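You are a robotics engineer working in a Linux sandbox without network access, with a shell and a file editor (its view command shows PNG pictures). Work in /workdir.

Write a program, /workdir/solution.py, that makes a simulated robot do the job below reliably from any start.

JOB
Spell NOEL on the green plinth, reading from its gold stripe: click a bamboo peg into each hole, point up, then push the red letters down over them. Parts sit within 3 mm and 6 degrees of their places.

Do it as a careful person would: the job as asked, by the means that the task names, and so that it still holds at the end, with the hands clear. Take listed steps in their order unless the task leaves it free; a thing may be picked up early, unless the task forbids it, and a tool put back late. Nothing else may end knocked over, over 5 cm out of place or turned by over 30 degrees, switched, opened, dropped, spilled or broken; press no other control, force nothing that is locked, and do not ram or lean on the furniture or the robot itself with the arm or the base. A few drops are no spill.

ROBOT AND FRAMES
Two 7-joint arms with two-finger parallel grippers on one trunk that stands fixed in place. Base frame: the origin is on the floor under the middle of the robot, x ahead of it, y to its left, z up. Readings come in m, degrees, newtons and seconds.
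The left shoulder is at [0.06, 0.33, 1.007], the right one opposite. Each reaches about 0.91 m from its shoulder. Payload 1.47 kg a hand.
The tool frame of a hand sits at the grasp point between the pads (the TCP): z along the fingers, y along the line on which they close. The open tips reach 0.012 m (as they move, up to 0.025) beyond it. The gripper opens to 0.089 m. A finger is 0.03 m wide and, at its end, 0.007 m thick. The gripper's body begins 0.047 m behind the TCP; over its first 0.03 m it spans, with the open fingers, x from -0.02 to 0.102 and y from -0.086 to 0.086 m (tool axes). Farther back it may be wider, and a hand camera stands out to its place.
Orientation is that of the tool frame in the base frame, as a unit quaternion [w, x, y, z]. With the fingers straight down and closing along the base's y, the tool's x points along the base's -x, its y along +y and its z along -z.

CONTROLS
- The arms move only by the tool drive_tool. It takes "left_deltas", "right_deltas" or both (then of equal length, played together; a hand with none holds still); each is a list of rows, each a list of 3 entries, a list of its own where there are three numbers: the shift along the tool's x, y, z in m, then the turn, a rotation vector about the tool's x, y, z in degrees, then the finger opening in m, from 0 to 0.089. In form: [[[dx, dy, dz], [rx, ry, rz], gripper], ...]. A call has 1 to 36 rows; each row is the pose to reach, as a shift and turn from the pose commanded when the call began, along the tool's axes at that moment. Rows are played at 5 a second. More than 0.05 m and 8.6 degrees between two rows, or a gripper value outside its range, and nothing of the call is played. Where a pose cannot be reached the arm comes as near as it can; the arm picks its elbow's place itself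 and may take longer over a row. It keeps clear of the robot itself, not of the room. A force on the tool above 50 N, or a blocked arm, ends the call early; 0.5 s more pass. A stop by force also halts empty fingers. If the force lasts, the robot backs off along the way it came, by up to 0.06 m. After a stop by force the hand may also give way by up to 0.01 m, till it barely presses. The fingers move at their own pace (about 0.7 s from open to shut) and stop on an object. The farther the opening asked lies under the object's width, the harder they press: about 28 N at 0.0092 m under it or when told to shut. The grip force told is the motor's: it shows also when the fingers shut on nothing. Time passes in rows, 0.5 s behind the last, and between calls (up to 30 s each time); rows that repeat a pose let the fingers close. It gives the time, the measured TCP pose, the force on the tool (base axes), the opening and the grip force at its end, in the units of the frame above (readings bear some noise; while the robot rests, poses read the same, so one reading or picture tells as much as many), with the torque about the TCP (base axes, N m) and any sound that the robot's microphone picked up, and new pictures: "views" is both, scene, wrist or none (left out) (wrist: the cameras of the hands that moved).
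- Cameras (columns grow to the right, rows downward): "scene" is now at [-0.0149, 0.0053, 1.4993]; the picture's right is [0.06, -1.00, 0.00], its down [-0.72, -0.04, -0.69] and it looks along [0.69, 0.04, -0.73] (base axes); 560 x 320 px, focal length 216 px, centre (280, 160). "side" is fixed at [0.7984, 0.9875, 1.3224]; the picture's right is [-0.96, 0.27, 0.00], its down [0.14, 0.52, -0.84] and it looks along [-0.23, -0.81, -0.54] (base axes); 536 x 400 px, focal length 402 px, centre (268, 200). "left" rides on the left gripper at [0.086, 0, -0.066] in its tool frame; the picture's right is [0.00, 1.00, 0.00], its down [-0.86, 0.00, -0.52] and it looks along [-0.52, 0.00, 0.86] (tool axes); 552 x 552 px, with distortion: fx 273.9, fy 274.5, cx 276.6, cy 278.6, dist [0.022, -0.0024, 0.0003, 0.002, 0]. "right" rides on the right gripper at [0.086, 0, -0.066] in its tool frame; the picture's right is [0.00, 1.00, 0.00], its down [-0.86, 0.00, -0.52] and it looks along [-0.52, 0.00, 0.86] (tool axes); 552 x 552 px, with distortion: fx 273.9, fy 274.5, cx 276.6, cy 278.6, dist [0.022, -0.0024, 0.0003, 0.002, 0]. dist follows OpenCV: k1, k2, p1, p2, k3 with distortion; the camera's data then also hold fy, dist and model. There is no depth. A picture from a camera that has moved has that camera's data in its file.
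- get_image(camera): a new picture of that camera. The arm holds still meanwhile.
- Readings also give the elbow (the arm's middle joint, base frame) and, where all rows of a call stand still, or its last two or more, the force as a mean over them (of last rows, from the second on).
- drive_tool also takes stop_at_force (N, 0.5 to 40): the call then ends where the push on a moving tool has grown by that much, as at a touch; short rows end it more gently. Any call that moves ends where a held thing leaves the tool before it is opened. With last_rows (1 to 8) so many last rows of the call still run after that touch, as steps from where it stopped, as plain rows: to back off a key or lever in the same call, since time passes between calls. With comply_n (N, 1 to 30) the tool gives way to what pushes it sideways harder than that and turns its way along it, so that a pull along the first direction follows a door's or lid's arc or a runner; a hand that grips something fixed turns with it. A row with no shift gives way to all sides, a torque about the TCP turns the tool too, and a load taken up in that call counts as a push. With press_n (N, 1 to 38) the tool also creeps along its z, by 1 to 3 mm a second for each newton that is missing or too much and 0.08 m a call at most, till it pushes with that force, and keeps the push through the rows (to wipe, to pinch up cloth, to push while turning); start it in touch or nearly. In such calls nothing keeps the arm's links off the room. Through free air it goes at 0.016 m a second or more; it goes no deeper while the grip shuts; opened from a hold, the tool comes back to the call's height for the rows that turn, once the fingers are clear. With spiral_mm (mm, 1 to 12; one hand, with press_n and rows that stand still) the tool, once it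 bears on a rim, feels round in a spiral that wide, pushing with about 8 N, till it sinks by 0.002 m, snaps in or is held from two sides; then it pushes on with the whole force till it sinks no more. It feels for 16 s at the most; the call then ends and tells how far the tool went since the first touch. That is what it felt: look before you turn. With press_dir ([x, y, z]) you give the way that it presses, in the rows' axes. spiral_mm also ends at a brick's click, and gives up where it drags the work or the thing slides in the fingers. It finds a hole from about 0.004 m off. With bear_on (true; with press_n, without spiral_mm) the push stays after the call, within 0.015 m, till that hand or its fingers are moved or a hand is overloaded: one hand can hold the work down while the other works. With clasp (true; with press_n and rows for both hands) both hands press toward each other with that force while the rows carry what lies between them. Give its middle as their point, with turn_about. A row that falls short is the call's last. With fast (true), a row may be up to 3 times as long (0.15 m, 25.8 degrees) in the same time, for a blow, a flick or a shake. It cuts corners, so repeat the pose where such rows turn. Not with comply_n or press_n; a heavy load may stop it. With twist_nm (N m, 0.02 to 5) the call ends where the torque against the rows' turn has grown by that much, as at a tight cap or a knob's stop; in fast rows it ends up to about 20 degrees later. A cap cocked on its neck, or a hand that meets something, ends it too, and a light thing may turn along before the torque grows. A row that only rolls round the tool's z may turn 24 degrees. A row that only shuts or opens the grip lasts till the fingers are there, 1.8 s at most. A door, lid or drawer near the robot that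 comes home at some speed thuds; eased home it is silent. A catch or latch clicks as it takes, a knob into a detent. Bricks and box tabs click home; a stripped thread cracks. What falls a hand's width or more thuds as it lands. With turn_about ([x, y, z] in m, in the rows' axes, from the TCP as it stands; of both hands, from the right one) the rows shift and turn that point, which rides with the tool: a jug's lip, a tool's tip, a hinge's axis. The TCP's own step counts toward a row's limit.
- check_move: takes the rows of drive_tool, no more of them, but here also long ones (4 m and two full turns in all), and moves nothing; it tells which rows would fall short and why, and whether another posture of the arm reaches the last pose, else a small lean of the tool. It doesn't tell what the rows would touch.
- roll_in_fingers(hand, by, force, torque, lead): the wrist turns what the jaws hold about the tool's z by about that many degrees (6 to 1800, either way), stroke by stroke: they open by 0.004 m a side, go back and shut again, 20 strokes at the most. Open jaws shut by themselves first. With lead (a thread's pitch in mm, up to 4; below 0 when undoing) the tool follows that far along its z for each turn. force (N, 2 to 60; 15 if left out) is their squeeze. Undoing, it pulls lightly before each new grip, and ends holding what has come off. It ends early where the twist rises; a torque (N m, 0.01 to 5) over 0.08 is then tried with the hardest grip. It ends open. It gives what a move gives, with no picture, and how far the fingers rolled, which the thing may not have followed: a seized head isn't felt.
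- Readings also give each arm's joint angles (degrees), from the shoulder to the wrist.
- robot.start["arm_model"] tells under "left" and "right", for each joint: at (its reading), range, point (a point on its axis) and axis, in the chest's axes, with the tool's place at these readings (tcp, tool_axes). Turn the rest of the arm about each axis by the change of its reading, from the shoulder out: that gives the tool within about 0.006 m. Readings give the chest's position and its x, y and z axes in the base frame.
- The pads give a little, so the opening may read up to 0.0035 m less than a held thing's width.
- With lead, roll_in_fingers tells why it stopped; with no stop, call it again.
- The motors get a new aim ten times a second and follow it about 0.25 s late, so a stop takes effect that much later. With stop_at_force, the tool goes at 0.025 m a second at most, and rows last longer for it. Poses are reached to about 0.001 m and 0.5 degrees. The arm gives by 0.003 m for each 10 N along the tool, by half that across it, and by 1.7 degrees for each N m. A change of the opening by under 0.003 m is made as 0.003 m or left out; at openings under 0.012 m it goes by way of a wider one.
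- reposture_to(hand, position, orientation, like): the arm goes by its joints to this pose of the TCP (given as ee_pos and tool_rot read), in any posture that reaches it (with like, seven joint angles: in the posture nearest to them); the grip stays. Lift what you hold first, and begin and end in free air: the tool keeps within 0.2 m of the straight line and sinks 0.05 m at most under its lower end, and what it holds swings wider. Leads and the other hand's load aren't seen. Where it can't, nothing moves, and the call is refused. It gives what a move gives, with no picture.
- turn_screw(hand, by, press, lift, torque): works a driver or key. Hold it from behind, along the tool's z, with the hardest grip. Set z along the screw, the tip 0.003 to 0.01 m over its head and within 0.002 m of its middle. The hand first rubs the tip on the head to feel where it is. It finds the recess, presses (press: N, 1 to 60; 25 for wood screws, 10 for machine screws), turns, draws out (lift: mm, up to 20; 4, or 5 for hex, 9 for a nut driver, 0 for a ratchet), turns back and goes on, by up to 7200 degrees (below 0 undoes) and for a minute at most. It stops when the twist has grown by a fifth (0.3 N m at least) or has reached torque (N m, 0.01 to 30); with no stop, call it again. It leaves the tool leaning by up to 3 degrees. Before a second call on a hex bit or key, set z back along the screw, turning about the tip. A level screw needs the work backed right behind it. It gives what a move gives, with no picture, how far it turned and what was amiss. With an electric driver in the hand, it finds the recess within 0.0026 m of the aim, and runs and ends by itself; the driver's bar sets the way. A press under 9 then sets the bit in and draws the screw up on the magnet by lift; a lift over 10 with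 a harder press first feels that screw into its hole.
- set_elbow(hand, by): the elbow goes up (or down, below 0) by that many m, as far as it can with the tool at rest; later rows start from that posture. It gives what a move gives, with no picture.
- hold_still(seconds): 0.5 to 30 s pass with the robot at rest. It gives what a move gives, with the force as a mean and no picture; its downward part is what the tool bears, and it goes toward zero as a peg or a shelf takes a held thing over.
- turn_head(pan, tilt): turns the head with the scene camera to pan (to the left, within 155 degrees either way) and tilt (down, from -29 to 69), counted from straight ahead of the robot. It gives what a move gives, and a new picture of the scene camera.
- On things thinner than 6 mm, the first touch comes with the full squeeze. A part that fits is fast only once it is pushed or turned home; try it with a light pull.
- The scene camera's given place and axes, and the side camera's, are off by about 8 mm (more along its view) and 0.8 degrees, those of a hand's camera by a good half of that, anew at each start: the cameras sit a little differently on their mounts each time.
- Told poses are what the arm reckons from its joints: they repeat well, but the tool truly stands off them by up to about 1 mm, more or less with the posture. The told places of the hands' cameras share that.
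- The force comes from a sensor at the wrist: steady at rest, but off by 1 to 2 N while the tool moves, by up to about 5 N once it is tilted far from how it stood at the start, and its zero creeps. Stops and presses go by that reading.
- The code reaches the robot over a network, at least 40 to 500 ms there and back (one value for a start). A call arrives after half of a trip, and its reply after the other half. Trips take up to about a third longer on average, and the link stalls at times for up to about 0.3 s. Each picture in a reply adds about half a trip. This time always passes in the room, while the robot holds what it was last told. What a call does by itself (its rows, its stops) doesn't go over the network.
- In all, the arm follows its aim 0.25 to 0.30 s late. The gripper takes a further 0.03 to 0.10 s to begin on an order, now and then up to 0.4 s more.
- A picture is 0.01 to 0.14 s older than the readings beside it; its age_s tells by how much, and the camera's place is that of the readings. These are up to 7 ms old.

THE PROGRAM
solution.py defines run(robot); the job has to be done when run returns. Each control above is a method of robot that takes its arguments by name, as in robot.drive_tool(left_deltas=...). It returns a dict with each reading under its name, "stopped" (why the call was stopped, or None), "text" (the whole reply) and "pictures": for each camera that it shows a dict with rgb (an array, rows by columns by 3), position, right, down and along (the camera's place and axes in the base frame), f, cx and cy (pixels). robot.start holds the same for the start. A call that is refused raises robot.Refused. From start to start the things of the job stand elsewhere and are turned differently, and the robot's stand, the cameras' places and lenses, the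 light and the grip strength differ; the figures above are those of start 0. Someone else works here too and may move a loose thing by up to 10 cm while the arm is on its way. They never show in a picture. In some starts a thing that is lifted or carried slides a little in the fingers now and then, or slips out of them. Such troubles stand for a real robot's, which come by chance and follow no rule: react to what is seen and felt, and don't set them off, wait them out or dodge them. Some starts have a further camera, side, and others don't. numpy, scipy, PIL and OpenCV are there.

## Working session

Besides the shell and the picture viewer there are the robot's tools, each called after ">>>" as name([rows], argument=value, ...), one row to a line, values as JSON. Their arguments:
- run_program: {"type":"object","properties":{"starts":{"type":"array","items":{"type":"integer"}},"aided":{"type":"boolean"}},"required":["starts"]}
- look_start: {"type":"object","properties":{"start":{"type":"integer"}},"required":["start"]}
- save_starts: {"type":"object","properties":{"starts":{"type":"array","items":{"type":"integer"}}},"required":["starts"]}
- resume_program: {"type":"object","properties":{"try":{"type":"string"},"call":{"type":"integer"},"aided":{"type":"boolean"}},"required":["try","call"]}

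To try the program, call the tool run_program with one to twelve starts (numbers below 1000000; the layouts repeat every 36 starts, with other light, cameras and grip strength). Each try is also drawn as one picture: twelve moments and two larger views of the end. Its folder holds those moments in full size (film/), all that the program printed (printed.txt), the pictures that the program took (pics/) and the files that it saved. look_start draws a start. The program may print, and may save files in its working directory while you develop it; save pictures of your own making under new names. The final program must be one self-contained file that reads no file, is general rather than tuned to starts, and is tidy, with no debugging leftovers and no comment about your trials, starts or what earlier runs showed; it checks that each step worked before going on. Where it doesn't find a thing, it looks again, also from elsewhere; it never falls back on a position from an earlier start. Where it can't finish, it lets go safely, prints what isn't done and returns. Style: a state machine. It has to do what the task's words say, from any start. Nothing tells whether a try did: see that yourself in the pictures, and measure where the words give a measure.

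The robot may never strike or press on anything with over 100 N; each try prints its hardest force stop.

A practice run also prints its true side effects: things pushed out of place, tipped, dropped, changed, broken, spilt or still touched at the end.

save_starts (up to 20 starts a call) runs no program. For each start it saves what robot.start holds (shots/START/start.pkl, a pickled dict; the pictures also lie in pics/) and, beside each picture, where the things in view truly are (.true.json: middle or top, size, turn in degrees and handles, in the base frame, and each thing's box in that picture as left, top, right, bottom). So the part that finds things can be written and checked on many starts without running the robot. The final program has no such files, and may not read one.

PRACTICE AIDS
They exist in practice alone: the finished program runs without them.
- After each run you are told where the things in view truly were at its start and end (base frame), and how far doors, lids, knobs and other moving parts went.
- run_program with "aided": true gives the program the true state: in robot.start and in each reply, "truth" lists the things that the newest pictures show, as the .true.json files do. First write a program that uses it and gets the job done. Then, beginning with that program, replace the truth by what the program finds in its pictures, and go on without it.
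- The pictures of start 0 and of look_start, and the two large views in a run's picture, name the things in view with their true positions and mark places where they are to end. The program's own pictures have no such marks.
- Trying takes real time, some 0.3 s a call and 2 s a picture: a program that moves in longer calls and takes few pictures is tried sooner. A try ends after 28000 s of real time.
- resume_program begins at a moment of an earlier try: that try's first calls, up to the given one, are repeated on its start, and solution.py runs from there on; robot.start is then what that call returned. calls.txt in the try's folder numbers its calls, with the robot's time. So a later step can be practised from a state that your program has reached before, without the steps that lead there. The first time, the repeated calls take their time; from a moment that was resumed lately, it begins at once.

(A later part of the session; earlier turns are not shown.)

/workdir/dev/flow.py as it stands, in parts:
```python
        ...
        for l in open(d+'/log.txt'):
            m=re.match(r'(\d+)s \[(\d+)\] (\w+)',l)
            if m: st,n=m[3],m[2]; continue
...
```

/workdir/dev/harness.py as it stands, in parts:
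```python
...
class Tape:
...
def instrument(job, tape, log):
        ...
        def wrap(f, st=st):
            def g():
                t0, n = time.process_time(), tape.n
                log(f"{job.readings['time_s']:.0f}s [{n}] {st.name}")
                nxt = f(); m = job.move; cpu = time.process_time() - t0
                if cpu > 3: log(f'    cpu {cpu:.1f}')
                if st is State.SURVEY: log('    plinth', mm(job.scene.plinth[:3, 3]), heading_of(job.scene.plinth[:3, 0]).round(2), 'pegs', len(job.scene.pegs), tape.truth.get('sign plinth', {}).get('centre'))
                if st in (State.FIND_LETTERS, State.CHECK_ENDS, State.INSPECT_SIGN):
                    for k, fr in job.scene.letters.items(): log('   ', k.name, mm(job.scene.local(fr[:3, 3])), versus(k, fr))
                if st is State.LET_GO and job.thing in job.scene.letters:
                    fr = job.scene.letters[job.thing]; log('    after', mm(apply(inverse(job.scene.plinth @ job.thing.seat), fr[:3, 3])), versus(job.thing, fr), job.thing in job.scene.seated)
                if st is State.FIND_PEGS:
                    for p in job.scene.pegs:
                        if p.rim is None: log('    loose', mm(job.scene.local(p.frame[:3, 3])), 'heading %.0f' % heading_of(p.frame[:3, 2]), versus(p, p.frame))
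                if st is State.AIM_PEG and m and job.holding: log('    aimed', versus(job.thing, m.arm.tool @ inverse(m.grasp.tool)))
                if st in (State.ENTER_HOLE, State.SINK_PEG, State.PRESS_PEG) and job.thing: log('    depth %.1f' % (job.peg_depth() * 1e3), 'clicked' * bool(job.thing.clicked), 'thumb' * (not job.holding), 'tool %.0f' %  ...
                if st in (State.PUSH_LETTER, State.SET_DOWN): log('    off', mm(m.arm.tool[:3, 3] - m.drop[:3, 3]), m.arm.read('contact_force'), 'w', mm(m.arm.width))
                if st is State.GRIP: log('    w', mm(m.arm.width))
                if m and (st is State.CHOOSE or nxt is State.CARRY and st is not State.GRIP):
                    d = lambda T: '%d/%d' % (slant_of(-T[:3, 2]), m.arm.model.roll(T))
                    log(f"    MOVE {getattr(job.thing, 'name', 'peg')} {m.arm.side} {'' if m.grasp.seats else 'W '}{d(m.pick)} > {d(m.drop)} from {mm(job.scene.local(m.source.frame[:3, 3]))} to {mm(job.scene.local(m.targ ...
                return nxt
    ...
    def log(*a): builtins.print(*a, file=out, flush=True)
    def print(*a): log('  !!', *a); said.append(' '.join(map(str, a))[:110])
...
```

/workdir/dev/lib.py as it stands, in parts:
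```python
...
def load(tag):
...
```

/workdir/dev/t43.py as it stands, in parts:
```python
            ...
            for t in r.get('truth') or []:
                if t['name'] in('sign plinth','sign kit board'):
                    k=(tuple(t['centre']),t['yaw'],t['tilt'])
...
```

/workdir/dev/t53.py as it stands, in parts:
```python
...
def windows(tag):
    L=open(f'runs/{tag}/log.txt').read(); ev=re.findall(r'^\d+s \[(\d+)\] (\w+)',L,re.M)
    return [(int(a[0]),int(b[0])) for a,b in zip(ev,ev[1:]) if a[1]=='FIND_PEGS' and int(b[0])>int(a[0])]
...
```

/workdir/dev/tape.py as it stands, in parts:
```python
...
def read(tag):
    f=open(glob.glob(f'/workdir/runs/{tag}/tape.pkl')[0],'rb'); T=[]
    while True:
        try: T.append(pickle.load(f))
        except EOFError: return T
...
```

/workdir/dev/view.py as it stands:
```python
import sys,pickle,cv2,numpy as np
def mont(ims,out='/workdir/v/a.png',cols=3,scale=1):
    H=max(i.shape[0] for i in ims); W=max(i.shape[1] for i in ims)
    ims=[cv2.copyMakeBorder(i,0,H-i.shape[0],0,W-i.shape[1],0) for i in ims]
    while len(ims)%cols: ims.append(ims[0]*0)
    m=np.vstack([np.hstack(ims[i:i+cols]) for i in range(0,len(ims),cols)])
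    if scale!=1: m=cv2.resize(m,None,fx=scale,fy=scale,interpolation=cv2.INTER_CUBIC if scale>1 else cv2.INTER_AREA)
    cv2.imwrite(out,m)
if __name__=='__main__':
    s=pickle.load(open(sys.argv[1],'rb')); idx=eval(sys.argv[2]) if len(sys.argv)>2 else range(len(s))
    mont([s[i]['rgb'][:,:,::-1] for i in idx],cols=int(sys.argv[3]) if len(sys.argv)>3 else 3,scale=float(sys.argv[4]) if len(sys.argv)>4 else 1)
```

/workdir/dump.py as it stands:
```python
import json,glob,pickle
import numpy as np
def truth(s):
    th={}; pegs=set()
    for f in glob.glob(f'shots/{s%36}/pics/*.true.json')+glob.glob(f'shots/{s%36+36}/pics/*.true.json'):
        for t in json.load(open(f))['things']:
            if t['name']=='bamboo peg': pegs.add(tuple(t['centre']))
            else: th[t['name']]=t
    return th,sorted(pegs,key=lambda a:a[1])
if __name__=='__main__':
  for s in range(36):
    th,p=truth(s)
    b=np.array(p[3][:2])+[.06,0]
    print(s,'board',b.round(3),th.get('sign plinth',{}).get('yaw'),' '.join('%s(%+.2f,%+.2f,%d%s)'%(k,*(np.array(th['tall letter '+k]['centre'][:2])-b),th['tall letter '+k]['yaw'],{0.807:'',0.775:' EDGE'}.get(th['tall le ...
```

```bash
cd /workdir && cat > dev/t60.py <<'EOF'
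from lib import *
import re
# when do board and plinth move
for pat in sys.argv[1:]:
  for d in sorted(glob.glob('runs/'+pat)):
    st={}; 
    for l in open(d+'/log.txt'):
        m=re.match(r'(\d+)s \[(\d+)\] (\w+)',l)
        if m: st[int(m[2])+1]=m[3]
    f=open(d+'/tape.pkl','rb'); n=0; last={}; cur=''; out=[]
    while True:
        try: name,a,r=pickle.load(f)
        except EOFError: break
        cur=st.get(n,cur)
        if isinstance(r,dict):
            for t in r.get('truth') or []:
                if t['name'] in('sign kit board','sign plinth'):
                    v=np.r_[np.array(t['centre'])*1e3,t['yaw'],t['tilt']]; k=t['name'][5]
                    if k not in last: last[k]=v; last[k+'0']=v
                    if np.abs(v-last[k]).max()>(1.5 if k=='k' else 2.5): out.append(f"{n}{cur[:7]}:{k}{(v-last[k+'0']).round().astype(int).tolist()}".replace(' ','')); last[k]=v
        n+=1
    print(d[5:],*out[:24])
EOF
python3 dev/t60.py '029_*'
```

```text
029_start0
029_start10
029_start12
029_start13
029_start21 735CARRY:p[-1,-6,5,-1,2] 744PUSH_LE:p[0,-10,5,-1,2] 760PUSH_LE:p[0,-14,4,0,1]
029_start22
029_start25
029_start26
029_start32
029_start34 501CARRY:p[-2,-1,4,-1,8] 548GRIP:p[2,-1,4,-2,5] 548GRIP:k[3,0,0,-1,0] 549GRIP:p[2,-1,4,-2,8] 578GRIP:p[6,-3,4,-2,5] 578GRIP:k[7,-1,0,-1,0] 580GRIP:p[6,-3,4,-2,8] 596GRIP:p[14,-5,5,-3,3] 596GRIP:k[15,-2,0,-2,0] 597CARRY:p[4,10,13,0,6] 597CARRY:k[9,-8,0,-2,0] 599CARRY:p[2,7,12,1,5] 599CARRY:k[7,-10,0,-2,0] 603PUSH_LE:p[2,8,8,0,5] 604PUSH_LE:p[1,6,5,1,2]
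029_start35
029_start5
```

```bash
cd /workdir && grep -h "  plinth" runs/029_start*/log.txt runs/026_start*/log.txt | cut -c1-100; grep -E "aimed|locate_hole" runs/029_start21/log.txt | head -12;  grep -E "aimed|locate_hole" runs/026_start21/log.txt | head -20
```

```text
    plinth [744.8, 129.7, 775.2] -90.13 pegs 7 [0.745, 0.13, 0.764]
    plinth [645.2, 129.1, 775.9] -90.0 pegs 7 [0.645, 0.13, 0.764]
    plinth [694.7, 29.1, 775.9] -89.96 pegs 7 [0.695, 0.03, 0.764]
    plinth [645.5, 181.0, 775.6] -89.96 pegs 7 [0.645, 0.18, 0.764]
    plinth [795.9, 31.3, 775.6] -89.69 pegs 7 [0.795, 0.03, 0.764]
    plinth [695.2, 129.6, 776.6] -90.23 pegs 7 [0.695, 0.13, 0.764]
    plinth [644.8, 130.7, 776.1] -90.05 pegs 7 [0.645, 0.13, 0.764]
    plinth [694.1, 29.7, 777.1] -89.98 pegs 7 [0.695, 0.03, 0.764]
    plinth [694.3, -20.3, 776.7] -89.87 pegs 7 [0.695, -0.02, 0.764]
    plinth [743.9, 79.1, 775.8] -90.05 pegs 7 [0.745, 0.08, 0.764]
    plinth [645.1, 29.7, 776.1] -90.06 pegs 7 [0.645, 0.03, 0.764]
    plinth [744.7, 79.9, 775.7] -89.99 pegs 7 [0.745, 0.08, 0.764]
    plinth [744.7, 129.6, 775.3] -90.1 pegs 7 [0.745, 0.13, 0.764]
    plinth [745.5, 29.8, 776.2] -89.79 pegs 7 [0.745, 0.03, 0.764]
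    plinth [695.3, 80.3, 776.5] -90.06 pegs 7 [0.695, 0.08, 0.764]
    plinth [695.2, 30.9, 775.6] -89.91 pegs 7 [0.695, 0.03, 0.764]
    plinth [795.9, 31.1, 775.7] -89.74 pegs 7 [0.795, 0.03, 0.764]
    plinth [744.5, 129.9, 776.3] -90.18 pegs 7 [0.745, 0.13, 0.764]
    plinth [645.1, 30.4, 777.5] -90.08 pegs 7 [0.645, 0.03, 0.764]
    plinth [695.9, 80.2, 776.8] -89.94 pegs 7 [0.695, 0.08, 0.764]
    plinth [744.1, 79.0, 775.9] -90.08 pegs 7 [0.745, 0.08, 0.764]
    plinth [744.6, 80.1, 776.0] -89.95 pegs 7 [0.745, 0.08, 0.764]
    plinth [644.9, 180.5, 776.2] -90.12 pegs 7 [0.645, 0.18, 0.764]
    plinth [695.5, 30.3, 776.6] -90.0 pegs 7 [0.695, 0.03, 0.764]
    locate_hole [2.2, 0.0, 0.0] 0.946
    aimed err [-0.2, 1.3, -0.8] tilt 0/0
    locate_hole [3.2, 0.0, 0.0] 0.929
    aimed err [1.0, 0.9, 0.6] tilt 0/1
    locate_hole [-0.2, 0.4, 0.0] 0.938
    aimed err [4.7, 2.3, -0.5] tilt 0/1
    locate_hole [-0.8, 0.0, 0.0] 0.931
    aimed err [4.3, 0.7, -0.4] tilt 0/0
    locate_hole [-2.2, -2.0, 0.0] 0.905
    aimed err [3.1, -2.5, -0.3] tilt 0/0
    aimed err [2.5, 0.3, -0.9] tilt 0/0
    aimed err [2.7, 0.4, -1.1] tilt 0/1
    locate_hole [2.0, 0.6, 0.0] 0.956
    aimed err [1.3, 1.3, -1.6] tilt 0/0
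    locate_hole [3.0, 1.0, 0.0] 0.933
    aimed err [1.2, 1.5, 0.7] tilt 0/0
    locate_hole [0.0, 0.4, 0.0] 0.926
    aimed err [3.7, 2.3, -0.6] tilt 0/0
    locate_hole [-0.8, -1.2, 0.0] 0.929
    aimed err [3.9, 1.7, -0.4] tilt 0/0
    locate_hole [-2.4, -2.6, 0.0] 0.903
    aimed err [2.2, 0.1, 0.7] tilt 0/1
    aimed err [1.6, 0.4, -2.3] tilt 0/0
    aimed err [0.9, 0.2, 0.4] tilt 0/1
    locate_hole [-2.0, -0.2, 0.0] 0.951
    aimed err [3.0, -1.2, -0.0] tilt 0/0
```

```bash
cd /workdir && grep -B12 -A14 "not where it was" runs/029_start5/log.txt | cut -c1-150; grep -B14 -A18 "not where it was" runs/029_start35/log.txt | cut -c1-150
```

```text
0s [0] SURVEY
    plinth [744.7, 79.9, 775.7] -89.99 pegs 7 [0.745, 0.08, 0.764]
71s [33] CHOOSE
71s [33] FIND_LETTERS
    cpu 5.3
    O [-291.8, 29.0, 31.0] err [-0.4, -0.3, -0.3] yaw 130/129.0 tilt 0/0
    L [-236.3, -53.9, 31.4] err [-0.3, 0.2, 0.1] yaw 124/124.0 tilt 0/0
    N [338.0, -143.8, 31.3] err [0.0, -0.1, -0.0] yaw -179/-179.0 tilt 0/0
    E [443.7, -107.2, -20.9] err [-0.4, 0.2, -0.2] yaw 155/155.0 tilt 89/90
71s [33] CHOOSE
71s [33] CHECK_ENDS
    measure E misfit 0.595 err [14.0, 91.6, -0.2] yaw 164/154.0 tilt 89/90
  !! The E is not where it was.
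    O [-291.8, 29.0, 31.0] err [-0.4, -0.3, -0.3] yaw 130/129.0 tilt 0/0
    L [-236.3, -53.9, 31.4] err [-0.3, 0.2, 0.1] yaw 124/124.0 tilt 0/0
    N [338.0, -143.8, 31.3] err [0.0, -0.1, -0.0] yaw -179/-179.0 tilt 0/0
80s [35] CHOOSE
80s [35] FIND_LETTERS
    O [-291.8, 29.0, 31.0] err [-0.4, -0.3, -0.3] yaw 130/129.0 tilt 0/0
    L [-236.3, -53.9, 31.4] err [-0.3, 0.2, 0.1] yaw 124/124.0 tilt 0/0
    N [338.0, -143.8, 31.3] err [0.0, -0.1, -0.0] yaw -179/-179.0 tilt 0/0
96s [43] CHOOSE
96s [43] FIND_LETTERS
    O [-291.8, 29.0, 31.0] err [-0.4, -0.3, -0.3] yaw 130/129.0 tilt 0/0
    L [-236.3, -53.9, 31.4] err [-0.3, 0.2, 0.1] yaw 124/124.0 tilt 0/0
    N [338.0, -143.8, 31.3] err [0.0, -0.1, -0.0] yaw -179/-179.0 tilt 0/0
    E [526.6, -112.7, -21.1] err [0.2, 0.2, -0.4] yaw 154/154.0 tilt 90/90
    w 18.0
582s [347] CARRY
586s [348] CHECK_GRIP
    slip foot [0.0, -2.0, 0.2] angle -4.3 fit err [-0.1, -2.4, 0.5] yaw -90/91.0 tilt 4/0 nominal err [-0.2, 3.8, 0.5] yaw -90/91.0 tilt 0/0
586s [350] PUSH_LETTER
    [354] drive_tool {'stopped': 'row 6 (left hand): the force on the tool changed by as much as was asked; the c'}
    off [-1.3, -0.6, 1.2] [0.4, -2.0, 4.5] w 29.9
594s [355] LET_GO
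    measure O misfit 0.048 err [-7.1, -6.6, 3.8] yaw -90/90.0 tilt 16/0
    after [6.3, -8.3, 3.7] err [-7.1, -6.6, 3.8] yaw -90/90.0 tilt 16/0 False
597s [359] CHOOSE
    MOVE O left 15/-70 > 0/113 from [-34.7, -8.3, 58.7] to [-41.0, -0.0, 55.0] lean 0 rows 32
597s [359] APPROACH
    measure O misfit 0.119 err [-6.6, -8.6, 3.8] yaw -87/90.0 tilt 16/0
  !! The O is not where it was.
599s [361] CHOOSE
599s [361] FIND_LETTERS
    E [42.5, 0.4, 55.7] err [1.5, -1.8, 0.9] yaw -90/-90.0 tilt 1/0
    N [-122.7, -0.1, 53.7] err [1.1, -0.6, -1.1] yaw -91/-91.0 tilt 0/0
    L [123.6, -1.6, 56.3] err [-0.6, -0.9, 1.5] yaw -91/-90.0 tilt 0/0
612s [370] CHOOSE
612s [370] FIND_LETTERS
    E [42.5, 0.4, 55.7] err [1.5, -1.8, 0.9] yaw -90/-90.0 tilt 1/0
    N [-122.7, -0.1, 53.7] err [1.1, -0.6, -1.1] yaw -91/-91.0 tilt 0/0
    L [123.6, -1.6, 56.3] err [-0.6, -0.9, 1.5] yaw -91/-90.0 tilt 0/0
    O [-41.9, -2.1, 55.0] err [-0.9, 0.6, 0.1] yaw 90/90.0 tilt 0/0
612s [370] CHOOSE
612s [370] FINISH
  !! NOEL stands on its pegs.
```

```bash
cd /workdir && awk '/\[4[3-9][0-9]\] /{f=1} /\[8[0-9][0-9]\] /{f=0} f' runs/029_start21/log.txt | grep -v "CHOOSE\|APPROACH\|CARRY\|  w \|CHECK_GRIP\|GRIP$\|stopped\|measure peg" | cut -c1-150 | head -110
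```

```text
903s [430] PUSH_LETTER
    off [2.0, 1.8, 3.1] [2.7, 2.2, 5.1] w 29.6
914s [436] LET_GO
    measure O misfit 0.003 err [2.3, 1.3, -1.5] yaw -85/-85.0 tilt 0/0
    after [-3.0, 3.0, -1.1] err [2.3, 1.3, -1.5] yaw -85/-85.0 tilt 0/0 True
    MOVE N right 0/-101 > 0/-71 from [315.6, -92.2, 31.3] to [235.0, -125.0, 31.0] lean 0 rows 6
    measure N misfit 0.0 err [0.6, 0.5, -0.3] yaw -98/-98.0 tilt 0/0
    slip foot [0.2, -0.3, 1.9] angle 0.9 fit err [-0.1, 1.3, 1.3] yaw -59/-60.0 tilt 1/0 nominal err [0.2, 0.9, -0.7] yaw -59/-60.0 tilt 0/0
950s [457] SET_DOWN
    off [0.1, 0.0, -0.5] [0.1, 0.2, 0.8] w 18.0
957s [459] LET_GO
    measure N misfit 0.007 err [0.8, 1.2, -0.5] yaw -60/-59.0 tilt 0/0
    after [356.4, -124.0, -24.1] err [0.8, 1.2, -0.5] yaw -60/-59.0 tilt 0/0 False
    MOVE N left 29/-24 > 30/-87 from [233.4, -124.0, 30.9] to [-123.0, -4.8, 54.8] lean 5 rows 10
    measure N misfit 0.0 err [1.6, 1.6, -0.5] yaw -59/-59.0 tilt 0/0
    slip foot [0.4, 0.3, -4.3] angle -0.4 fit err [1.5, 2.5, -3.3] yaw -90/-90.0 tilt 5/5 nominal err [1.2, 2.6, 1.0] yaw -90/-90.0 tilt 5/5
987s [475] PUSH_LETTER
  !! The N does not go down over its pegs.
    slip foot [0.3, -0.0, -3.9] angle -0.1 fit err [1.3, 2.0, -3.6] yaw -90/-90.0 tilt 5/4 nominal err [1.0, 2.1, 0.3] yaw -90/-90.0 tilt 5/4
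    off [-62.8, -0.2, 31.9] [0.8, 0.3, 0.8] w 18.0
    MOVE N left 30/-85 > 30/-87 from [-123.0, -66.8, 86.8] to [-123.0, -4.8, 54.8] lean 5 rows 1
    slip foot [0.2, -1.4, -2.2] angle 0.6 fit err [1.2, 1.2, -1.1] yaw -90/-90.0 tilt 5/4 nominal err [1.1, 2.0, 1.0] yaw -90/-90.0 tilt 5/4
1024s [498] PUSH_LETTER
  !! The N does not go down over its pegs.
    slip foot [0.2, -0.4, -2.3] angle 0.5 fit err [0.7, 0.8, -2.0] yaw -90/-90.0 tilt 5/5 nominal err [0.5, 0.7, 0.3] yaw -90/-90.0 tilt 5/5
    off [-64.9, -105.2, 54.8] [0.8, 0.1, 0.9] w 18.0
    MOVE N left 30/-85 > 30/-32 from [-122.8, -66.8, 86.8] to [-235.0, 10.0, 31.0] lean 0 rows 12
    slip foot [0.9, -0.5, -1.1] angle 0.8 fit err [1.4, 1.1, -0.9] yaw -29/-30.0 tilt 1/0 nominal err [1.1, 1.2, 0.3] yaw -29/-30.0 tilt 0/0
1062s [522] SET_DOWN
    off [-1.1, -0.0, 1.2] [0.9, 0.3, 1.5] w 18.0
1070s [525] LET_GO
    measure N misfit 0.0 err [1.4, 2.0, -0.5] yaw -29/-30.0 tilt 0/0
    after [-113.7, 9.2, -24.1] err [1.4, 2.0, -0.5] yaw -29/-30.0 tilt 0/0 False
1073s [529] CHECK_ENDS
    measure N misfit 0.0 err [0.7, 2.3, -0.5] yaw -29/-30.0 tilt 0/0
    E [232.9, -34.5, 31.0] err [-2.7, 2.2, -0.4] yaw 60/60.0 tilt 0/0
    O [-44.0, 3.0, 53.9] err [1.3, 2.3, -1.5] yaw -85/-85.0 tilt 0/0
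    L [-279.4, -82.5, 30.9] err [-1.5, -1.8, -0.5] yaw -80/-79.0 tilt 0/0
    N [-237.0, 8.5, 30.9] err [0.7, 2.3, -0.5] yaw -29/-30.0 tilt 0/0
1079s [532] INSPECT_PEGS
    MOVE N left 15/-27 > 15/-82 from [-237.0, 8.5, 30.9] to [-123.0, -4.8, 54.8] lean 5 rows 11
    measure N misfit 0.0 err [0.6, 2.3, -0.5] yaw -29/-30.0 tilt 0/0
    slip foot [-0.0, 0.7, 0.1] angle -0.7 fit err [0.9, 2.7, -1.3] yaw -90/-90.0 tilt 5/5 nominal err [0.9, 2.7, -1.3] yaw -90/-90.0 tilt 5/5
1127s [552] PUSH_LETTER
  !! The N does not go down over its pegs.
    slip foot [0.0, -0.6, -0.3] angle -0.2 fit err [1.1, 1.8, -2.2] yaw -89/-90.0 tilt 5/4 nominal err [1.0, 2.6, -1.8] yaw -89/-90.0 tilt 5/4
    off [-63.1, -1.1, 30.9] [1.0, 0.2, 0.3] w 18.0
    MOVE N left 15/-80 > 15/-82 from [-122.6, -66.8, 86.8] to [-123.0, -4.8, 54.8] lean 5 rows 1
    slip foot [0.0, -0.2, -0.4] angle -0.3 fit err [1.1, 1.8, -2.3] yaw -89/-90.0 tilt 5/4 nominal err [1.0, 2.3, -1.8] yaw -89/-90.0 tilt 5/4
1168s [579] PUSH_LETTER
  !! The N does not go down over its pegs.
    slip foot [0.0, -0.3, -0.1] angle 0.0 fit err [1.4, 2.5, -1.3] yaw -90/-90.0 tilt 5/4 nominal err [1.4, 2.8, -1.2] yaw -90/-90.0 tilt 5/4
    off [-56.8, -100.2, 55.2] [1.3, 0.3, 0.4] w 18.0
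    MOVE N left 15/-80 > 14/-27 from [-122.8, -66.8, 86.8] to [-235.0, 10.0, 31.0] lean 0 rows 11
    slip foot [0.8, -0.5, 1.5] angle 0.3 fit err [0.1, 1.5, -0.2] yaw -30/-30.0 tilt 0/0 nominal err [-0.4, 1.8, -1.7] yaw -30/-30.0 tilt 0/0
1209s [604] SET_DOWN
    off [-0.6, 0.1, -1.0] [1.1, 0.5, 1.0] w 18.0
1216s [606] LET_GO
    measure N misfit 0.001 err [1.2, 2.2, -0.4] yaw -30/-30.0 tilt 0/0
    after [-112.9, 10.9, -24.0] err [1.2, 2.2, -0.4] yaw -30/-30.0 tilt 0/0 False
1220s [610] CHECK_ENDS
    measure N misfit 0.0 err [0.8, 2.5, -0.5] yaw -30/-30.0 tilt 0/0
    E [232.9, -34.5, 31.0] err [-2.7, 2.2, -0.4] yaw 60/60.0 tilt 0/0
    O [-44.0, 3.0, 53.9] err [1.3, 2.3, -1.5] yaw -85/-85.0 tilt 0/0
    L [-279.4, -82.5, 30.9] err [-1.5, -1.8, -0.5] yaw -80/-79.0 tilt 0/0
    N [-236.2, 10.6, 30.9] err [0.8, 2.5, -0.5] yaw -30/-30.0 tilt 0/0
1224s [613] INSPECT_PEGS
    MOVE N left 15/152 > 17/98 from [-236.2, 10.6, 30.9] to [-123.0, -9.6, 54.2] lean 10 rows 10
    measure N misfit 0.0 err [1.9, 1.1, -0.5] yaw -30/-30.0 tilt 0/0
    slip foot [0.2, 0.2, -1.4] angle -0.3 fit err [1.6, 0.6, -1.0] yaw -90/-90.0 tilt 10/10 nominal err [1.4, 0.1, 0.4] yaw -90/-90.0 tilt 10/10
1271s [635] PUSH_LETTER
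    off [1.3, 1.0, 7.6] [3.2, 3.4, 10.6] w 30.0
1284s [641] LET_GO
    measure N misfit 0.003 err [1.3, 0.6, -0.9] yaw -90/-90.0 tilt 1/0
    after [-1.3, 1.4, -0.5] err [1.3, 0.6, -0.9] yaw -90/-90.0 tilt 1/0 True
    MOVE L left W 15/11 > 14/26 from [-279.4, -82.5, 30.9] to [0.0, -76.0, 31.0] lean 0 rows 7
    measure L misfit 0.0 err [1.0, 2.1, -0.6] yaw -79/-79.0 tilt 0/0
    slip foot [3.7, 0.0, 0.6] angle -1.9 fit err [4.2, 0.6, 0.5] yaw -89/-90.0 tilt 2/2 nominal err [-1.3, 0.5, -0.1] yaw -89/-90.0 tilt 0/2
1311s [658] SET_DOWN
    off [-0.0, 0.2, 0.7] [1.4, 0.3, 0.2] w 14.4
1317s [660] LET_GO
    measure L misfit 0.0 err [0.4, 1.2, -0.2] yaw -90/-90.0 tilt 0/0
    after [-123.3, -74.1, -23.8] err [0.4, 1.2, -0.2] yaw -90/-90.0 tilt 0/0 False
    MOVE L right 44/79 > 45/89 from [-0.3, -74.1, 31.2] to [123.0, -4.8, 54.8] lean 5 rows 6
    measure L misfit 0.0 err [-1.8, 1.0, -0.2] yaw -89/-90.0 tilt 0/0
    slip foot [0.1, 2.4, -0.8] angle 0.5 fit err [-0.5, 2.2, -0.8] yaw -90/-90.0 tilt 5/5 nominal err [-0.6, 0.3, 0.0] yaw -90/-90.0 tilt 5/5
1346s [676] PUSH_LETTER
    off [0.2, 1.4, 4.5] [0.2, 4.7, 7.9] w 30.0
1356s [682] LET_GO
    measure L misfit 0.005 err [-0.3, 2.2, 0.0] yaw -90/-90.0 tilt 1/0
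    after [-2.9, -0.5, 0.4] err [-0.3, 2.2, 0.0] yaw -90/-90.0 tilt 1/0 True
    MOVE E right 15/54 > 14/84 from [232.9, -34.5, 31.0] to [235.0, -125.0, 31.0] lean 0 rows 5
    measure E misfit 0.0 err [-0.9, 1.2, -0.5] yaw 61/60.0 tilt 0/0
    slip foot [0.0, 3.3, 2.6] angle 0.4 fit err [-0.9, 1.6, 1.2] yaw 90/90.0 tilt 1/1 nominal err [-0.9, -1.3, -1.4] yaw 90/90.0 tilt 1/1
1384s [700] SET_DOWN
    off [-0.2, 0.1, -0.6] [-0.4, 0.7, 1.7] w 18.0
1391s [702] LET_GO
    measure E misfit 0.011 err [-0.4, 1.8, -0.1] yaw 90/89.0 tilt 0/0
    after [191.8, -125.2, -23.7] err [-0.4, 1.8, -0.1] yaw 90/89.0 tilt 0/0 False
    MOVE E right 29/73 > 31/-101 from [232.8, -125.2, 31.3] to [41.0, -9.6, 54.2] lean 10 rows 34
    measure E misfit 0.0 err [-1.1, -1.0, -0.4] yaw 89/89.0 tilt 0/0
    slip foot [0.2, 1.6, -1.2] angle -0.2 fit err [0.1, 1.8, -1.3] yaw -90/-90.0 tilt 10/10 nominal err [-0.1, 0.4, -0.1] yaw -90/-90.0 tilt 10/10
1418s [717] PUSH_LETTER
    off [0.4, 0.0, 8.6] [-1.8, 3.4, 10.1] w 30.0
1429s [723] LET_GO
    measure E misfit 0.0 err [1.0, 1.5, 0.1] yaw -90/-90.0 tilt 7/7
    after [-1.3, -4.7, 7.5] err [1.0, 1.5, 0.1] yaw -90/-90.0 tilt 7/7 False
    MOVE E right 48/-91 > 45/-93 from [39.8, -3.0, 62.8] to [41.0, -9.6, 54.2] lean 10 rows 1
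    measure E misfit 0.002 err [0.7, 2.2, 0.1] yaw -90/-90.0 tilt 7/7
    slip foot [0.2, -0.9, -1.2] angle 1.4 fit err [0.6, 2.6, 0.0] yaw -90/-90.0 tilt 10/8 nominal err [0.4, 2.1, 1.2] yaw -90/-90.0 tilt 10/8
```

```bash
cd /workdir && cat dev/t45.py; cd dev && python3 t45.py '029*' 2>&1 | cut -c1-190 | head -90
```

```text
from tape import *
import re,os
def pushes(d):
    if not os.path.exists(d+'/log.txt') or not os.path.exists(d+'/tape.pkl'): return
    L=open(d+'/log.txt').read().split('\n'); ev=[]; mv=None
    for i,l in enumerate(L):
        m=re.match(r'\s+MOVE (\w) (\w+) (W )?(\S+) > (\S+).*lean (\d+)',l)
        if m: mv=m.groups()
        m=re.match(r'\d+s \[(\d+)\] PUSH_LETTER',l)
        if m: ev.append((int(m[1]),mv))
    if not ev: return
    T=read(d.split('/')[-1]); 
    for n,mv in ev:
        name,side=mv[0],mv[1]; tr={}; pegs=[]; rd=dict(T[0][2])
        for k in range(n+1):
            r=T[k][2]
            if isinstance(r,dict) and T[k][0]!='check_move':
                rd.update(r)
                for t in r.get('truth') or []:
                    tr[t['name']]=t
        t=tr['tall letter '+name.lower()]; P=tr['sign plinth']; c=np.array(t['centre'])-P['centre']
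        place={'N':.123,'O':.041,'E':-.041,'L':-.123}[name]
        z0=rd[side+'_ee_pos'][2]; x0=np.array(rd[side+'_ee_pos']); seq=[]; off=None
        for k in range(n+1,n+9):
            nm,a,r=T[k]
            if nm!='drive_tool' or not isinstance(r,dict): break
            if 'stop_at_force' in a:
                if off is None: off=c+np.array(rd[side+'_ee_pos'])-x0
                seq.append('%.0f/%.0fN'%((t['centre'][2]+r[side+'_ee_pos'][2]-z0-.831)*1e3,r[side+'_contact_force'][2])+('s' if r.get('stopped') else '')+('*' if r.get('heard') else ''))
            elif seq: break
            rd.update(r)
        if off is not None: print(d.split('/')[-1],n,name,side[0],mv[4],'lean',mv[5],'off x %.1f y %.1f'%(off[0]*1e3,(off[1]-place)*1e3),'yaw',t['yaw'],'tilt',t['tilt'],' '.join(seq))
for pat in sys.argv[1:]:
    for d in sorted(glob.glob('/workdir/runs/'+pat)): pushes(d)
029_start0 265 O l 15/-82 lean 0 off x -0.3 y -0.2 yaw 90.0 tilt 0 -1/5N
029_start0 282 N l 15/-87 lean 0 off x 0.4 y 0.1 yaw -90.0 tilt 1 -0/5N
029_start0 301 E r 59/83 lean 0 off x 0.2 y 0.1 yaw -90.0 tilt 1 0/4N
029_start0 358 L r 45/80 lean 0 off x 0.3 y 0.2 yaw -91.0 tilt 0 15/1Ns -1/4N
029_start10 256 L l 0/117 lean 0 off x 0.5 y 0.7 yaw -90.0 tilt 0 14/0Ns 0/4N
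029_start10 273 E l 0/-67 lean 0 off x -0.3 y 0.8 yaw -90.0 tilt 0 12/-0Ns -1/1N
029_start10 326 O l 0/-73 lean 0 off x -1.1 y 1.7 yaw -90.0 tilt 0 13/-0Ns -0/4N
029_start10 380 N l 0/97 lean 0 off x -0.2 y -1.8 yaw -90.0 tilt 0 13/0Ns -1/3N
029_start12 263 O l 14/106 lean 0 off x 0.4 y -2.0 yaw 90.0 tilt 0 20/1Ns 1/6N
029_start12 281 N l 14/99 lean 0 off x -0.2 y -2.3 yaw -90.0 tilt 1 15/1Ns 13/1Ns -0/6N
029_start12 303 L l 30/-66 lean 0 off x 0.1 y -1.8 yaw -90.0 tilt 0 14/0Ns 0/4N
029_start12 362 E r 14/67 lean 0 off x -0.2 y 0.9 yaw -90.0 tilt 0 15/-0Ns 13/-1Ns 1/3N
029_start13 302 O l 0/98 lean 0 off x 2.1 y -0.8 yaw -90.0 tilt 0 19/1Ns 19/1Ns
029_start13 327 L l 0/113 lean 0 off x -0.2 y -0.1 yaw -90.0 tilt 0 14/0Ns -0/6N
029_start13 365 E r 45/67 lean 0 off x 0.0 y -2.5 yaw -90.0 tilt 1 -1/4N
029_start13 444 N l 0/92 lean 0 off x 2.0 y -0.4 yaw -90.0 tilt 0 19/0Ns 19/0Ns
029_start13 469 N l 0/92 lean 0 off x 0.0 y 0.4 yaw -90.0 tilt 1 0/5N
029_start21 475 N l 30/-87 lean 5 off x -7.9 y -3.1 yaw -90.0 tilt 5 19/1Ns 19/2Ns
029_start21 498 N l 30/-87 lean 5 off x -8.9 y -1.8 yaw -90.0 tilt 4 19/2Ns 19/2Ns
029_start21 552 N l 15/-82 lean 5 off x -7.9 y -3.5 yaw -90.0 tilt 5 19/1Ns 19/2Ns
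029_start21 579 N l 15/-82 lean 5 off x -8.5 y -2.8 yaw -90.0 tilt 4 19/2Ns 20/3Ns
029_start21 635 N l 17/98 lean 10 off x -13.0 y -1.2 yaw -90.0 tilt 10 18/0Ns 7/1Ns 7/0Ns 6/11N
029_start21 676 L r 45/89 lean 5 off x -3.8 y -3.1 yaw -90.0 tilt 5 9/1Ns 4/8N 4/8N 4/8N
029_start21 717 E r 31/-101 lean 10 off x -9.8 y -1.9 yaw -90.0 tilt 10 10/0Ns 9/11N 8/11N 7/10N
029_start21 737 E r 45/-93 lean 10 off x -9.7 y 3.2 yaw -90.0 tilt 8 13/2Ns 13/2Ns 12/3Ns 12/3Ns
029_start21 749 E r 45/-93 lean 10 off x -10.6 y 7.4 yaw -90.0 tilt 10 24/3Ns 22/2Ns
029_start22 255 L l 15/110 lean 0 off x 1.3 y 0.6 yaw -90.0 tilt 0 16/-0Ns 0/6N
029_start22 272 E l 30/99 lean 0 off x 1.9 y 0.1 yaw -90.0 tilt 0 13/-1Ns -0/3N
029_start22 293 N l 15/102 lean 0 off x 2.7 y 0.4 yaw -90.0 tilt 0 20/-0Ns 1/5N
029_start22 367 O l 0/105 lean 0 off x 0.8 y 0.7 yaw 90.0 tilt 0 -1/4N
029_start25 282 L l 0/-62 lean 0 off x 1.1 y -0.5 yaw -90.0 tilt 0 16/-0Ns 14/-0Ns 13/-0Ns -1/8N
029_start25 308 N l 13/-86 lean 0 off x -1.7 y 0.1 yaw -90.0 tilt 1 14/0Ns -0/2N
029_start25 349 O l 10/-73 lean 0 off x 0.3 y 0.2 yaw -90.0 tilt 4 19/1Ns 19/2Ns 19/1Ns 19/1Ns
029_start25 361 O l 10/102 lean 0 off x -1.2 y -0.3 yaw 90.0 tilt 4 1/2N
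029_start26 251 N l 15/-78 lean 0 off x 3.2 y 0.5 yaw -90.0 tilt 1 19/1Ns 19/1Ns
029_start26 310 E r 4/62 lean 5 off x -3.2 y 0.2 yaw -90.0 tilt 5 20/0Ns 19/1Ns
029_start26 368 O l 15/-71 lean 0 off x 1.9 y -0.0 yaw -90.0 tilt 1 19/1Ns 19/1Ns
029_start32 267 E r 0/66 lean 0 off x -0.7 y -1.8 yaw -90.0 tilt 0 16/0Ns 0/2N
029_start32 292 N l 0/-71 lean 0 off x -1.0 y -0.5 yaw -90.0 tilt 0 14/1Ns 0/4N
029_start32 332 L r 0/-107 lean 0 off x -0.8 y -0.5 yaw -90.0 tilt 0 13/0Ns 0/5N
029_start32 353 L r 0/-107 lean 0 off x -0.7 y -1.3 yaw -90.0 tilt 1 1/2N
029_start32 390 O l 14/-67 lean 0 off x -0.8 y 0.5 yaw -90.0 tilt 1 0/4N
029_start34 370 O l 29/97 lean 0 off x 0.1 y 4.6 yaw 90.0 tilt 1 12/-2Ns 0/2N
029_start34 413 N l 15/-83 lean 0 off x 0.2 y 1.2 yaw -90.0 tilt 0 14/0Ns 0/6N
029_start34 451 L r 29/75 lean 0 off x -0.2 y 3.4 yaw -90.0 tilt 0 20/2Ns 14/2Ns 13/2Ns 1/5N
029_start34 488 E r 45/-104 lean 0 off x -0.9 y 0.9 yaw -90.0 tilt 0 -1/4Ns
029_start34 503 E r 45/-104 lean 0 off x 2.1 y 6.1 yaw -89.0 tilt 1 24/4Ns 23/4Ns
029_start34 601 N l 30/-88 lean 0 off x -2.9 y -2.9 yaw -90.0 tilt 0 26/-0Ns* 12/-2Ns 10/-2Ns 10/-2Ns
029_start34 749 N l 30/91 lean 0 off x -1.6 y -0.5 yaw -90.0 tilt 1 9/1Ns 9/0Ns 9/-0Ns 9/0Ns
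029_start34 768 N l 30/91 lean 0 off x -2.5 y 1.0 yaw -90.0 tilt 1 10/0Ns 9/-0Ns 9/0Ns 9/0Ns
029_start34 787 N l 30/91 lean 0 off x -2.7 y 1.2 yaw -90.0 tilt 1 9/0Ns 9/0Ns 9/-0Ns 9/0Ns
029_start34 807 N l 30/91 lean 0 off x -2.9 y 0.5 yaw -90.0 tilt 1 9/0Ns 9/0Ns 9/0Ns 9/-0Ns
029_start34 826 N l 30/91 lean 0 off x -2.4 y 1.3 yaw -90.0 tilt 1 9/0Ns 9/0Ns 9/-0Ns 9/0Ns
029_start34 847 N l 30/91 lean 0 off x -1.0 y 0.0 yaw -90.0 tilt 1 10/-0Ns 10/0Ns 10/-0Ns 10/1Ns
029_start34 866 N l 30/91 lean 0 off x -2.6 y 0.8 yaw -91.0 tilt 1 9/0Ns 9/0Ns 9/0Ns 9/0Ns
029_start34 886 N l 30/91 lean 0 off x -0.6 y 0.3 yaw -90.0 tilt 1 9/0Ns 9/0Ns 9/0Ns 9/0Ns
029_start34 904 N l 30/91 lean 0 off x -1.9 y 0.7 yaw -90.0 tilt 1 10/-0Ns 10/0Ns 10/1Ns 10/-0Ns
029_start34 926 N l 30/91 lean 0 off x -2.2 y -0.0 yaw -90.0 tilt 1 9/-0Ns 9/0Ns 9/1Ns 9/0Ns
029_start34 949 N l 30/91 lean 0 off x -0.4 y 0.4 yaw -90.0 tilt 1 10/0Ns 10/-0Ns 10/1Ns 10/-0Ns
029_start34 967 N l 30/91 lean 0 off x -1.7 y 0.1 yaw -90.0 tilt 1 10/1Ns 10/0Ns 10/0Ns 10/0Ns
029_start34 989 N l 30/91 lean 0 off x -2.4 y 1.1 yaw -90.0 tilt 1 9/0Ns 9/0Ns 9/0Ns 9/0Ns
029_start34 1012 N l 30/91 lean 0 off x -3.0 y 0.3 yaw -90.0 tilt 1 10/0Ns 9/1Ns 9/0Ns 9/1Ns
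029_start34 1035 N l 30/91 lean 0 off x -2.3 y -0.7 yaw -90.0 tilt 1 8/2Ns* 8/1Ns 8/1Ns 8/0Ns
029_start34 1061 N l 30/91 lean 0 off x -0.8 y -0.9 yaw -91.0 tilt 0 8/1Ns 8/0Ns 8/0Ns 8/0Ns
029_start34 1079 N l 30/91 lean 0 off x -2.1 y 0.9 yaw -90.0 tilt 1 10/1Ns 10/0Ns 10/0Ns 10/0Ns
029_start34 1098 N l 30/91 lean 0 off x -2.3 y 0.2 yaw -90.0 tilt 1 9/0Ns 9/1Ns 9/1Ns 9/-0Ns
029_start34 1119 N l 30/91 lean 0 off x -2.7 y 0.6 yaw -90.0 tilt 1 10/0Ns 10/0Ns 10/0Ns 10/0Ns
029_start34 1139 N l 30/91 lean 0 off x -3.1 y 1.1 yaw -90.0 tilt 1 10/1Ns 9/0Ns 9/1Ns 9/1Ns
029_start34 1159 N l 30/91 lean 0 off x -0.6 y 1.0 yaw -90.0 tilt 1 9/0Ns 9/0Ns 9/0Ns 9/1Ns
029_start34 1180 N l 30/91 lean 0 off x -1.8 y 1.0 yaw -90.0 tilt 1 10/1Ns 10/0Ns 10/0Ns 10/1Ns
029_start34 1199 N l 30/91 lean 0 off x -2.5 y -0.0 yaw -90.0 tilt 0 9/0Ns 9/0Ns 9/1Ns 9/1Ns
029_start34 1220 N l 30/91 lean 0 off x -1.9 y 0.6 yaw -90.0 tilt 0 8/0Ns 8/-0Ns 9/0Ns 8/1Ns
029_start34 1239 N l 30/91 lean 0 off x -2.8 y -0.0 yaw -90.0 tilt 1 8/-0Ns 8/1Ns 8/1Ns 8/0Ns
029_start34 1260 N l 30/91 lean 0 off x -1.5 y 0.1 yaw -90.0 tilt 1 9/-0Ns 9/0Ns 9/0Ns 9/-0Ns
029_start35 254 E r 0/-118 lean 0 off x -1.3 y -0.9 yaw -90.0 tilt 0 14/0Ns -1/5N
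029_start35 277 N l 15/110 lean 0 off x 1.2 y -0.9 yaw -90.0 tilt 1 -0/5N
029_start35 297 L l 15/-58 lean 0 off x 0.3 y -1.2 yaw -90.0 tilt 0 -0/5N
029_start35 350 O l 0/-64 lean 0 off x 2.1 y -1.6 yaw 91.0 tilt 0 18/-1Ns 1/4N
029_start5 262 O l 29/97 lean 0 off x -1.4 y 1.0 yaw 90.0 tilt 0 -0/3N
029_start5 304 N l 16/97 lean 0 off x 0.0 y -2.0 yaw -90.0 tilt 0 13/0Ns -1/4N
029_start5 338 L l 45/-77 lean 0 off x 0.2 y 2.5 yaw -90.0 tilt 0 0/4N
029_start5 393 E r 45/76 lean 0 off x -0.6 y 1.8 yaw -91.0 tilt 1 13/1Ns -0/4N
```

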